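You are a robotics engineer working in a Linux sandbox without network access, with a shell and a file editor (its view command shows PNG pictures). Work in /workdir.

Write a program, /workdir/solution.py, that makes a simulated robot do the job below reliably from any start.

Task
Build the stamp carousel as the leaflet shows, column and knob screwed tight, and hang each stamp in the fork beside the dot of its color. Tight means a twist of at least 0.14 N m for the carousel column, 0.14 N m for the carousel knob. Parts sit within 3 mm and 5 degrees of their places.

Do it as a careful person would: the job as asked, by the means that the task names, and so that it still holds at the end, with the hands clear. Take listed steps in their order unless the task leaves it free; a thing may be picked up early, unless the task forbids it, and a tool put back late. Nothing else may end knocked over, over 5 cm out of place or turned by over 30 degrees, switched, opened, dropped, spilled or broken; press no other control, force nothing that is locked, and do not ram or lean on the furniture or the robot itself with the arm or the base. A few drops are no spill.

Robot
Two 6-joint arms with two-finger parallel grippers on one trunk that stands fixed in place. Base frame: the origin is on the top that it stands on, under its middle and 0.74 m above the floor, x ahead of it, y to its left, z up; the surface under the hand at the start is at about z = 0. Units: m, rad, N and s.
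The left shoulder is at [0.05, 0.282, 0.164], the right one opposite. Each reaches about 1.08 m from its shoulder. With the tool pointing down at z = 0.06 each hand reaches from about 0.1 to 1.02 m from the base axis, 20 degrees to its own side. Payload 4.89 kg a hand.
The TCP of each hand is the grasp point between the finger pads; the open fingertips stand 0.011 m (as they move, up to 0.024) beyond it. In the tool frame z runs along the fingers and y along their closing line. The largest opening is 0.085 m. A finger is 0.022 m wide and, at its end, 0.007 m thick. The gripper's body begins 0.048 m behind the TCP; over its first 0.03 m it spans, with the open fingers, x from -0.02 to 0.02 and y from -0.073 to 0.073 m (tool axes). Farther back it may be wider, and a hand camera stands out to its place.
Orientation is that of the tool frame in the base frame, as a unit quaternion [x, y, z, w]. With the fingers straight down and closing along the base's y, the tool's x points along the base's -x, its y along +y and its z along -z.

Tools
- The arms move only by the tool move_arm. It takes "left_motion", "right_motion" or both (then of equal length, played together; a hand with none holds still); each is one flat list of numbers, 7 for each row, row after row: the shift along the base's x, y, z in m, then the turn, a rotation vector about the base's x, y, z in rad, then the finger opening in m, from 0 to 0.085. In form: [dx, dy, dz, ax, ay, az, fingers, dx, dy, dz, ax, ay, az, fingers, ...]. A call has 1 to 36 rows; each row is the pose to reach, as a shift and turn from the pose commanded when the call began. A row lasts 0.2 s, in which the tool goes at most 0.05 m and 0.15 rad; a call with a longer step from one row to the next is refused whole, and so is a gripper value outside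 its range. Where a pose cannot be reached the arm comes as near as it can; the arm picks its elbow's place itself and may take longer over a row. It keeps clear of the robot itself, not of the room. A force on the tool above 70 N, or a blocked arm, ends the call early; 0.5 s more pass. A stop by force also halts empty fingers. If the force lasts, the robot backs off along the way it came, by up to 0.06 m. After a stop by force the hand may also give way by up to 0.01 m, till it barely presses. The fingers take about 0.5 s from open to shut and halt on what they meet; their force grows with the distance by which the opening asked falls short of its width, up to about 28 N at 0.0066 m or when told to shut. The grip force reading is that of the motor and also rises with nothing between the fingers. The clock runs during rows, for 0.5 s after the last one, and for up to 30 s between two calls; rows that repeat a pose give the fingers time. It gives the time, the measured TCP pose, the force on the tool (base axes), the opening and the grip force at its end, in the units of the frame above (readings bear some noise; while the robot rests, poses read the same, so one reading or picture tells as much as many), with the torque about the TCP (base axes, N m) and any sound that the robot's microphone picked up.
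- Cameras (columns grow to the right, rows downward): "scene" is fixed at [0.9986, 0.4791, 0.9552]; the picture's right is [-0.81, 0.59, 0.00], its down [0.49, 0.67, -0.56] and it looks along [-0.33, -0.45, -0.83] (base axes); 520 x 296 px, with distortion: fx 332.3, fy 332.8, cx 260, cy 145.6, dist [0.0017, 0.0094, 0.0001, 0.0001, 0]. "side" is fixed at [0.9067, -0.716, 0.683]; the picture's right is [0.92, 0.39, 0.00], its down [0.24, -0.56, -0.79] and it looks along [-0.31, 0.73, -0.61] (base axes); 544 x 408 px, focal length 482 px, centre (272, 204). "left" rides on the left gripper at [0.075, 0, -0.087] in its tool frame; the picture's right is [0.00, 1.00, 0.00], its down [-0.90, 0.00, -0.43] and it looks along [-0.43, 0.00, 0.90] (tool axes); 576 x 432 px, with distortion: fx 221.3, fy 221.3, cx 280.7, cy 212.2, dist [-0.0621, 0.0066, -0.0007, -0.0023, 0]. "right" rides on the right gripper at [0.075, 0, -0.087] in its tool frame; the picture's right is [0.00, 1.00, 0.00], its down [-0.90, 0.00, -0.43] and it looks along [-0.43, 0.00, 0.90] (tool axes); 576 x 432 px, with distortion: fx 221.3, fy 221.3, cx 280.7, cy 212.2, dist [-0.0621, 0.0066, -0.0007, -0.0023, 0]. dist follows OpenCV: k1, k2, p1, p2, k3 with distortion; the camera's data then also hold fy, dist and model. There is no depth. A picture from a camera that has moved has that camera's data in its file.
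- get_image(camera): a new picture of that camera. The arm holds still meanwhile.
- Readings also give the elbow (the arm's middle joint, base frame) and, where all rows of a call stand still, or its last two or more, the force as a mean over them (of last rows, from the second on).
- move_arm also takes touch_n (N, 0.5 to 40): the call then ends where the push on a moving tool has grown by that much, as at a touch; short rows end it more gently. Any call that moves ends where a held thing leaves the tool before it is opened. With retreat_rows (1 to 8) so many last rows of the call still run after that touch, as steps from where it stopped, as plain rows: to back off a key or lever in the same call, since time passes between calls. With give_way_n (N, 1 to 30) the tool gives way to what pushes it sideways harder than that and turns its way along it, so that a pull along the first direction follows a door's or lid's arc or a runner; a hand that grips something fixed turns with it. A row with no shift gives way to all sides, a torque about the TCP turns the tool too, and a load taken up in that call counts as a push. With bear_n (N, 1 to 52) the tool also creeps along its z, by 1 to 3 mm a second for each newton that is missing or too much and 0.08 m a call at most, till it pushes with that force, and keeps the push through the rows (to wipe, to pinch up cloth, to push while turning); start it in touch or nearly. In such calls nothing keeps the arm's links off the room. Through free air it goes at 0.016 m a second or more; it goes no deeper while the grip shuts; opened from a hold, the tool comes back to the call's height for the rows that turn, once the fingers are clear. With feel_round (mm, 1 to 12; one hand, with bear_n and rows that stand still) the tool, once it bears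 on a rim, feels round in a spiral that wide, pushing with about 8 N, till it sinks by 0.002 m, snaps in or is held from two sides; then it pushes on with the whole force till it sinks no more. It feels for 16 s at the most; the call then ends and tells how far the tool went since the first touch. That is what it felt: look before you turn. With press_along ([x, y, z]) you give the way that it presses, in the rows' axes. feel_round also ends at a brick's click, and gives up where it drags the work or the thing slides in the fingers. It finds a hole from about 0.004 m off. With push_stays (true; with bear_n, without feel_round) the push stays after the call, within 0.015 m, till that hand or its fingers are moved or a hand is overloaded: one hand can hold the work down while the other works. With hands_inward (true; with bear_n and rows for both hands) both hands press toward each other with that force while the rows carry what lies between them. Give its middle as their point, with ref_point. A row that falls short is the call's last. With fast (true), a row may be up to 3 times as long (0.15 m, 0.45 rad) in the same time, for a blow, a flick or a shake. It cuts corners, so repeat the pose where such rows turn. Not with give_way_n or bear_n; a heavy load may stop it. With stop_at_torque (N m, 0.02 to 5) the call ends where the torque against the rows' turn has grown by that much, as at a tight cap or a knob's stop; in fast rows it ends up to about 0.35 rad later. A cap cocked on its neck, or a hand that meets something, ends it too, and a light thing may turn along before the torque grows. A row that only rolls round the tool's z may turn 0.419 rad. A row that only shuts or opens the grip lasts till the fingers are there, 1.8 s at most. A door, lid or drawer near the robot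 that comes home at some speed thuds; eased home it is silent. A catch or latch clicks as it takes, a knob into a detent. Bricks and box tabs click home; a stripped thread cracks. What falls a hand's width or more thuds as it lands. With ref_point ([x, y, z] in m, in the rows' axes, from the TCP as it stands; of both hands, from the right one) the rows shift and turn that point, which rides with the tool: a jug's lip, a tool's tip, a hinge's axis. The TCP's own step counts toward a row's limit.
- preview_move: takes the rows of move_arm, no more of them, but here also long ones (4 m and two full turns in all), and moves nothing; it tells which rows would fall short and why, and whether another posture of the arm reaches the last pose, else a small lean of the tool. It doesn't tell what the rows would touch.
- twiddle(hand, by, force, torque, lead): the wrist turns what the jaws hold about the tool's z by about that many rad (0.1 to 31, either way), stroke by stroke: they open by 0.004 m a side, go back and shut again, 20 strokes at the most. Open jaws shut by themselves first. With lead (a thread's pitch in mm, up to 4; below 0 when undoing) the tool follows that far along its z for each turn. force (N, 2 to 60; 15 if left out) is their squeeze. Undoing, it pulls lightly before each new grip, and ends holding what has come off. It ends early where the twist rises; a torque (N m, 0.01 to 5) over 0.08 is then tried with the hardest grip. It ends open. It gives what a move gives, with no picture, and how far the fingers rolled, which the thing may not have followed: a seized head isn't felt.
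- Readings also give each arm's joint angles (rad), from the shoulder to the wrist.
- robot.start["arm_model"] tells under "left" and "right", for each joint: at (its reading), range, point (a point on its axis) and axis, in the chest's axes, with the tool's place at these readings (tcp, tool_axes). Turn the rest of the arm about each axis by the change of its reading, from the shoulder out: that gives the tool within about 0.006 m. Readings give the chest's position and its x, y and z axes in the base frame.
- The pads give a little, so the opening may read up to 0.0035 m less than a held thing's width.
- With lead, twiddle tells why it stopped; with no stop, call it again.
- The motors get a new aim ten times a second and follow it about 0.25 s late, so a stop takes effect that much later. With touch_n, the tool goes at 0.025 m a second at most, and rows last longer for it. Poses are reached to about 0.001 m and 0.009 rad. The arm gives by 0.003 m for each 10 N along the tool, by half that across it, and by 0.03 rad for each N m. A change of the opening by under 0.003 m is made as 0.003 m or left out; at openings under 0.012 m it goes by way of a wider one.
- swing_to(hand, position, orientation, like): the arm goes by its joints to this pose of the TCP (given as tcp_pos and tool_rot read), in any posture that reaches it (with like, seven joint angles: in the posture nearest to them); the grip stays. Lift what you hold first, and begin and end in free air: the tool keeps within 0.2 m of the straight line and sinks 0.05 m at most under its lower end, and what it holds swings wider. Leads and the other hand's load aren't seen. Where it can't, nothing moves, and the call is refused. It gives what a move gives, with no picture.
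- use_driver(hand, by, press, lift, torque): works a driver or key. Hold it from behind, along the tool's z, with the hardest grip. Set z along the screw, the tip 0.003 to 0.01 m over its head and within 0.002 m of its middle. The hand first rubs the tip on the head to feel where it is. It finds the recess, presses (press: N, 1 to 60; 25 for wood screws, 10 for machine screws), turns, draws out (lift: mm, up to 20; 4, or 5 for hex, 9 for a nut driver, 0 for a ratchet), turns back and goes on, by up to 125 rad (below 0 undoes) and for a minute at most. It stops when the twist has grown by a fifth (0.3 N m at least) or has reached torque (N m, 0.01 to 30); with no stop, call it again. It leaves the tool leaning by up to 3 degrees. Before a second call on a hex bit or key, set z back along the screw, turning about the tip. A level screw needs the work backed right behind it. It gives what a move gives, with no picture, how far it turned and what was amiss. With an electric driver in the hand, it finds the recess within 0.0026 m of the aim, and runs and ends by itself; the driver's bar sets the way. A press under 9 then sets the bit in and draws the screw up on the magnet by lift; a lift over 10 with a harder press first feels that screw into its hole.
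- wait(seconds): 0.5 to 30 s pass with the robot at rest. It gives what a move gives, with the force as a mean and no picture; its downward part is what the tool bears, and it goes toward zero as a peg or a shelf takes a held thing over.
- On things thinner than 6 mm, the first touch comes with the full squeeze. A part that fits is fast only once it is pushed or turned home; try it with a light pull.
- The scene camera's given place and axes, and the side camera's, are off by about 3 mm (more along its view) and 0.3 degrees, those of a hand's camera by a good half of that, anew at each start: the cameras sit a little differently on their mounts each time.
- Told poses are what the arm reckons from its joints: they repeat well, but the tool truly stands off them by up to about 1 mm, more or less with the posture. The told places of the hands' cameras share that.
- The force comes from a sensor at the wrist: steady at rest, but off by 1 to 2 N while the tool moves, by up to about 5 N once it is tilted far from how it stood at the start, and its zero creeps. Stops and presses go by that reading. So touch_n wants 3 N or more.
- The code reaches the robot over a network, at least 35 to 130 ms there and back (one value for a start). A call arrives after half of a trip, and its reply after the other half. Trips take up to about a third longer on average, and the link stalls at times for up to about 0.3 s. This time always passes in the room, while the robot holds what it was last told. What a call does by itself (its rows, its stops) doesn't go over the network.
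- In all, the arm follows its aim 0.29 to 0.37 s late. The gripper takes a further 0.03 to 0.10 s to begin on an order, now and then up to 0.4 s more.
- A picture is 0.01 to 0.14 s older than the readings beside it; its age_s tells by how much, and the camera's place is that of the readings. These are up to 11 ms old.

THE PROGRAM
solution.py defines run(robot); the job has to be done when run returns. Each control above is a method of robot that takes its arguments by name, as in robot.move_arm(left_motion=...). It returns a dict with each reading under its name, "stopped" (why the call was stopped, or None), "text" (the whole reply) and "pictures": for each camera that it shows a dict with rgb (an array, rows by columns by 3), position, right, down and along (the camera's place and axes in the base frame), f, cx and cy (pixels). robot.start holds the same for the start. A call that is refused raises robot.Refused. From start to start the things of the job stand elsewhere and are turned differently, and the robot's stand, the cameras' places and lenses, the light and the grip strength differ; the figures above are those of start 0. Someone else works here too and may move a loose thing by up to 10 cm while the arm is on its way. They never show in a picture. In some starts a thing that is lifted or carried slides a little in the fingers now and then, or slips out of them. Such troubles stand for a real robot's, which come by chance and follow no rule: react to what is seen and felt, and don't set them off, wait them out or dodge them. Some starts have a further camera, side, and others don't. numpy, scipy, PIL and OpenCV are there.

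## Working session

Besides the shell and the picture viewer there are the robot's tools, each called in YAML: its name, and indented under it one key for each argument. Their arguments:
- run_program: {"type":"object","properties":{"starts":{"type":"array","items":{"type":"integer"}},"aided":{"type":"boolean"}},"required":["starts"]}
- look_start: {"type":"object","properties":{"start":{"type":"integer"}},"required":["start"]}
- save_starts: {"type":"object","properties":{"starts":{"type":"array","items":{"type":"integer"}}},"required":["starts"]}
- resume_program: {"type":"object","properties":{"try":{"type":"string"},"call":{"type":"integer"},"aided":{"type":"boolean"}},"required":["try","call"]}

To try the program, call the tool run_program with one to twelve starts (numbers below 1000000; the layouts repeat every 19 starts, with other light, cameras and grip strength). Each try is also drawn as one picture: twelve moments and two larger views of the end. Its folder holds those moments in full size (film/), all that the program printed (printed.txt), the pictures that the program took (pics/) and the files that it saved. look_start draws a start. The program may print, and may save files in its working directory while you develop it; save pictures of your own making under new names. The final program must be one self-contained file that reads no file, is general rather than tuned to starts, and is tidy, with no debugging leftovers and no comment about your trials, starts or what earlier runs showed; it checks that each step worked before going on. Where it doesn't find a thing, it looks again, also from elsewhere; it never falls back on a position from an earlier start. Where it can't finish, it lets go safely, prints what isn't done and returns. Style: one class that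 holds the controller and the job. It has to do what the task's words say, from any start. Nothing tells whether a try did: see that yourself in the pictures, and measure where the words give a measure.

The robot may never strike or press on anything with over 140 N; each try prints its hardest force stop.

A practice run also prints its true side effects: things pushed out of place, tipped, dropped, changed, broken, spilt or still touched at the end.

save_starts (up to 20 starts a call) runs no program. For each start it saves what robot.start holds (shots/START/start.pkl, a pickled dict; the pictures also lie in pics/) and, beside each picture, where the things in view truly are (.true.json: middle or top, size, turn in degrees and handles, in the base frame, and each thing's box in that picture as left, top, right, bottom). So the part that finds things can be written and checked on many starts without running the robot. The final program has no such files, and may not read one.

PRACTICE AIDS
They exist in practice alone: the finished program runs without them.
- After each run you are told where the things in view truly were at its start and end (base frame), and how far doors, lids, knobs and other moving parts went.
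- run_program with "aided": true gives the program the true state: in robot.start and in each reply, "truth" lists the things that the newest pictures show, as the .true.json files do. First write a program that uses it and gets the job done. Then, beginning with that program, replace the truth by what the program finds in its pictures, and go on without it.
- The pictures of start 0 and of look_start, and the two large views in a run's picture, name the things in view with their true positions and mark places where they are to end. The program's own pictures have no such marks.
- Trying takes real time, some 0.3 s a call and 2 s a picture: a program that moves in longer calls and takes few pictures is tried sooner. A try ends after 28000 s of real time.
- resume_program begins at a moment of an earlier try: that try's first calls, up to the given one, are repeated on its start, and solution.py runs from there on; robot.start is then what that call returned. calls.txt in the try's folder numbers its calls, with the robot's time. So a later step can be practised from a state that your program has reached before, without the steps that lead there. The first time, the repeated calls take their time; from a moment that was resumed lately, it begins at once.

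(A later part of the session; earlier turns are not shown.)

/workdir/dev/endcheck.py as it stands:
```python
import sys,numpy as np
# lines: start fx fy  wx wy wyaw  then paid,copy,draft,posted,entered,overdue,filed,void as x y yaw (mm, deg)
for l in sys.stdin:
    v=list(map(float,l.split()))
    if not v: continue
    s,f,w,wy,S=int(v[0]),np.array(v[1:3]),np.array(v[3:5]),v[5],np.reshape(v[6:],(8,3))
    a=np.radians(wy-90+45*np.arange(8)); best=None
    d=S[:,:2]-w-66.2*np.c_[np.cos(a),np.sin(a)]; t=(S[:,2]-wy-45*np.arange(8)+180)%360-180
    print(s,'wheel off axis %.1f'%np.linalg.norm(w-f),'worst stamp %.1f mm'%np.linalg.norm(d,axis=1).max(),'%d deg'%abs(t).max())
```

```bash
cd /workdir; python dev/endcheck.py <<'E'
159 542 20 542 20 105 607 37 104 576 77 149 525 84 -165 486 54 -120 477 4 -76 508 -35 -31 559 -44 14 599 -14 59
160 497 49 497 49 113 558 76 113 522 111 157 470 110 -157 435 74 -112 435 23 -67 472 -13 -22 524 -12 23 559 24 68
161 457 -13 456 -14 110 519 9 109 485 46 155 433 48 -160 397 14 -114 393 -37 -70 429 -74 -25 479 -76 21 516 -41 65
162 484 51 484 51 111 546 75 111 511 113 155 461 113 -160 422 79 -114 421 27 -70 456 -8 -25 507 -12 20 544 23 66
163 484 50 484 49 -180 483 116 -180 435 97 -135 417 48 -91 437 2 -45 484 -17 0 531 3 45 550 49 91 530 97 135
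164 490 1 489 0 135 536 47 134 488 67 -180 442 47 -134 423 0 -90 442 -47 -45 490 -66 0 538 -46 46 556 0 88
165 372 -37 372 -37 159 395 25 160 345 23 -155 308 -14 -112 310 -65 -66 348 -100 -21 399 -98 24 434 -61 70 432 -11 115
166 480 38 480 38 114 541 65 113 505 100 159 453 100 -157 419 63 -112 419 11 -67 456 -23 -22 507 -23 25 542 14 68
167 479 33 479 34 93 545 37 93 522 83 138 475 100 -176 429 79 -132 411 30 -87 433 -16 -42 482 -32 3 528 -12 48
E
cat runs/037_*/printed.txt runs/038_*/printed.txt | sort | uniq -c
md5sum solution.py runs/037_*/solution.py runs/038_*/solution.py | cut -c1-32 | uniq -c
echo "--- classes / imports / file access / leftovers"
grep -nE "^(class|def|import|from) " solution.py
grep -nE "\bopen\(|pickle|imwrite|imread|truth|np\.(load|save)|sleep|print\(" solution.py | cut -c1-170
grep -nE "#" solution.py | grep -v -- "-----" | cut -c1-190
python - <<'E'
import ast,re
s=open('solution.py').read(); t=ast.parse(s)
names=[n.name for n in ast.walk(t) if isinstance(n,ast.FunctionDef)]+[x.id for n in t.body if isinstance(n,ast.Assign) for x in n.targets if isinstance(x,ast.Name)]
print('unused:',[n for n in set(names) if len(re.findall(r'\b'+n+r'\b',s))<2])
E
```

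```text
159 wheel off axis 0.0 worst stamp 2.5 mm 1 deg
160 wheel off axis 0.0 worst stamp 1.1 mm 1 deg
161 wheel off axis 1.4 worst stamp 1.0 mm 1 deg
162 wheel off axis 0.0 worst stamp 1.9 mm 1 deg
163 wheel off axis 1.0 worst stamp 2.5 mm 1 deg
164 wheel off axis 1.4 worst stamp 2.3 mm 2 deg
165 wheel off axis 0.0 worst stamp 2.3 mm 1 deg
166 wheel off axis 0.0 worst stamp 1.5 mm 1 deg
167 wheel off axis 1.0 worst stamp 2.0 mm 1 deg
     19 The carousel is built and all stamps hang in their forks.
     20 36e10a9bf44f3d0dfd8a53d5e7a5897d
--- classes / imports / file access / leftovers
8:import itertools
9:from types import SimpleNamespace
11:import cv2
12:import numpy as np
13:from scipy.optimize import linear_sum_assignment
14:from scipy.sparse.csgraph import dijkstra
15:from scipy.spatial.transform import Rotation
70:class CarouselJob:
1641:def run(robot):
1616:                print(f"Setback: {trouble}.")
1634:            print(f"Setback: {trouble}.")
1638:        print(f"Not done: {', '.join(undone)}." if undone else "The carousel is built and all stamps hang in their forks.")
23:# The leaflet: the dots round the wheel (counter-clockwise from above) and the order of hanging.
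29:# The round portions of the parts, as (radius, height) in mm from the bottom up.
37:# Where the fingers take a part: its width there, and the fingertips' height on it as it stands and as it lies.
40:# Where they may also take a stamp that lies: its block's width, points of the block, and the hand's turn from the stamp's axis.
43:# The heights of a part's underside as it meets its pin, when it has slipped on, and when it is home.
46:# Where the fingers take a part to tighten it: its width there, the fingertips' height and the hand's lean.
61:# How far a guess at a pose may be off, along x, y and z and about them, for a thing that
62:# stands level, that rocks on its seat, that may lie anyhow, or that has slid in the fingers.
135:    # An edge is a row (point, tangent, normal of one face, normal of the other, crease or not).
136:    # A solid is (centre, half sizes, round or not, rotation vector). Both are written in mm.
unused: ['__init__', 'run']
```

View /workdir/runs/038_start165/film.png

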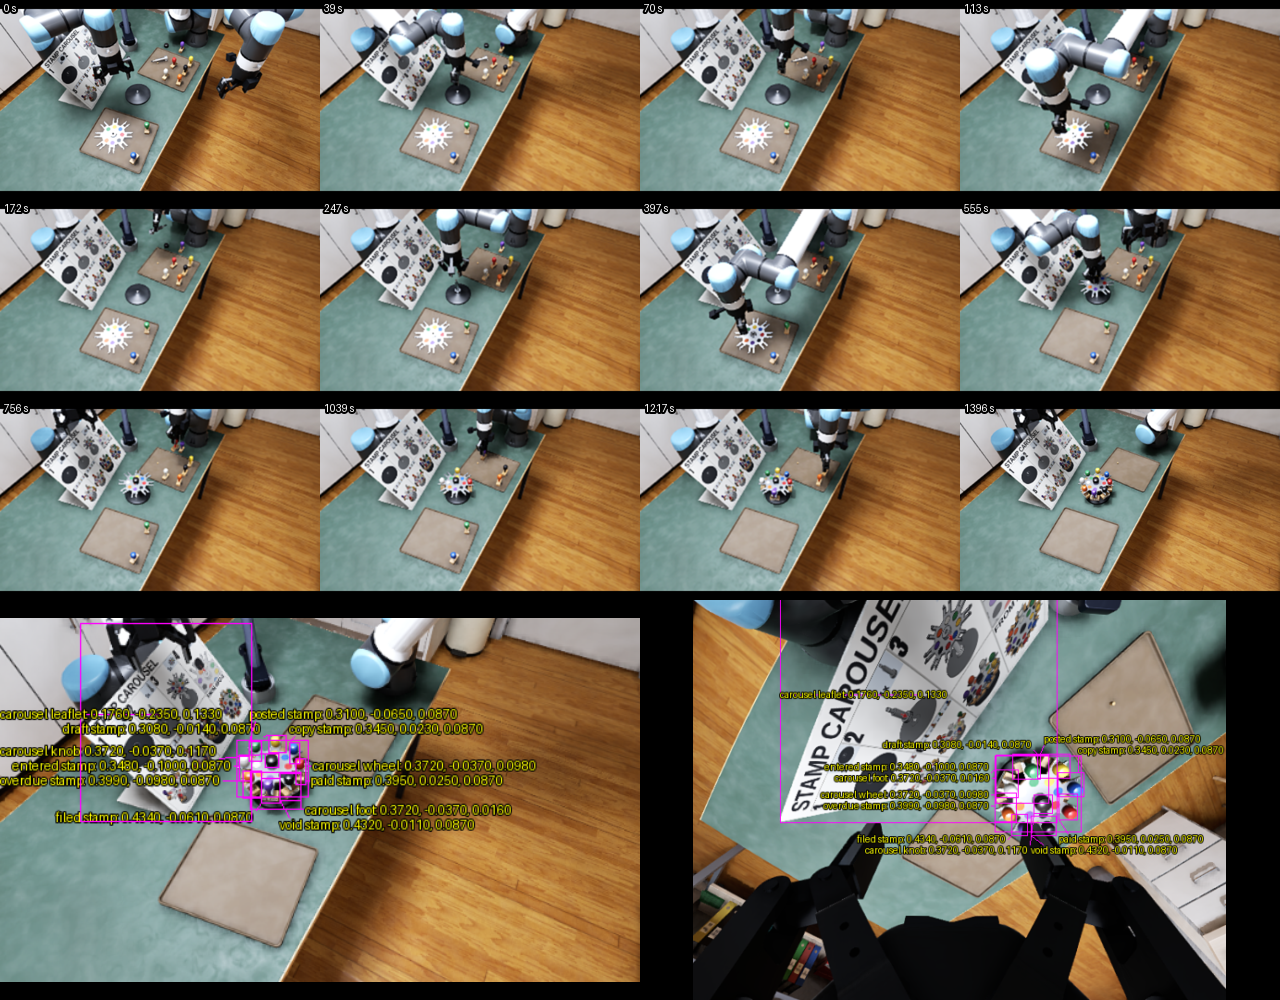

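```bash
cd /workdir; cat > dev/ends.txt <<'E'
149 507 50 507 50 101 572 63 101 544 105 145 494 116 -169 451 88 -124 441 37 -79 469 -6 -35 519 -15 11 561 13 56
150 492 49 492 49 179 493 116 179 446 97 -136 426 50 -90 444 3 -47 492 -17 0 539 1 43 559 48 90 540 95 135
151 466 -39 466 -39 102 532 -25 103 502 17 148 452 26 -167 411 -3 -123 401 -53 -78 430 -95 -34 480 -104 12 521 -75 57
152 510 52 510 52 110 573 75 111 538 112 156 487 115 -160 450 79 -114 448 28 -70 483 -8 -25 534 -10 20 571 24 65
153 468 36 469 36 110 530 59 110 497 97 155 446 98 -160 408 64 -115 406 13 -70 440 -24 -25 491 -27 20 529 8 64
154 473 23 473 23 179 474 89 179 427 71 -136 406 23 -90 426 -23 -46 472 -43 -1 519 -25 44 539 22 89 521 69 135
155 515 59 515 58 177 519 125 176 470 107 -138 449 61 -93 466 14 -48 512 -8 -3 560 9 42 581 54 87 564 103 132
156 541 62 541 62 98 606 71 97 581 115 143 531 127 -171 488 102 -127 475 52 -81 502 9 -37 550 -3 9 594 23 52
157 541 65 541 65 88 607 63 89 590 110 133 544 132 176 496 113 -136 475 66 -92 494 20 -48 539 -1 -2 587 16 44
158 499 55 499 55 175 505 120 174 456 105 -140 433 60 -95 449 12 -49 494 -12 -5 541 5 41 567 49 85 550 98 130
159 542 20 542 20 105 607 37 104 576 77 149 525 84 -165 486 54 -120 477 4 -76 508 -35 -31 559 -44 14 599 -14 59
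160 497 49 497 49 113 558 76 113 522 111 157 470 110 -157 435 74 -112 435 23 -67 472 -13 -22 524 -12 23 559 24 68
161 457 -13 456 -14 110 519 9 109 485 46 155 433 48 -160 397 14 -114 393 -37 -70 429 -74 -25 479 -76 21 516 -41 65
162 484 51 484 51 111 546 75 111 511 113 155 461 113 -160 422 79 -114 421 27 -70 456 -8 -25 507 -12 20 544 23 66
163 484 50 484 49 -180 483 116 -180 435 97 -135 417 48 -91 437 2 -45 484 -17 0 531 3 45 550 49 91 530 97 135
164 490 1 489 0 135 536 47 134 488 67 -180 442 47 -134 423 0 -90 442 -47 -45 490 -66 0 538 -46 46 556 0 88
165 372 -37 372 -37 159 395 25 160 345 23 -155 308 -14 -112 310 -65 -66 348 -100 -21 399 -98 24 434 -61 70 432 -11 115
166 480 38 480 38 114 541 65 113 505 100 159 453 100 -157 419 63 -112 419 11 -67 456 -23 -22 507 -23 25 542 14 68
167 479 33 479 34 93 545 37 93 522 83 138 475 100 -176 429 79 -132 411 30 -87 433 -16 -42 482 -32 3 528 -12 48
E
python - <<'E'
import numpy as np
A=np.loadtxt('/workdir/dev/ends.txt'); S=A[:,6:].reshape(-1,8,3); d=S[...,:2]-A[:,None,3:5]
a=np.radians(A[:,5:6]-90+45*np.arange(8)); out=d[...,0]*np.cos(a)+d[...,1]*np.sin(a)-66.2; side=-d[...,0]*np.sin(a)+d[...,1]*np.cos(a)
n=np.hypot(out,side)
print('radial mean %.2f sd %.2f | sideways mean %.2f sd %.2f'%(out.mean(),out.std(),side.mean(),side.std()))
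print('rounding alone: radial sd %.2f, sideways sd %.2f'%(np.sqrt(2/12),np.sqrt(2/12+(66.2*np.pi/180)**2/12)))
print('n',n.size,'median %.1f'%np.median(n),'over 2 mm:',(n>2).sum(),'over 3 mm:',(n>3).sum(),'max %.1f'%n.max())
E
```

```text
radial mean 0.29 sd 0.69 | sideways mean 0.10 sd 0.67
rounding alone: radial sd 0.41, sideways sd 0.53
n 152 median 0.8 over 2 mm: 5 over 3 mm: 0 max 2.5
```

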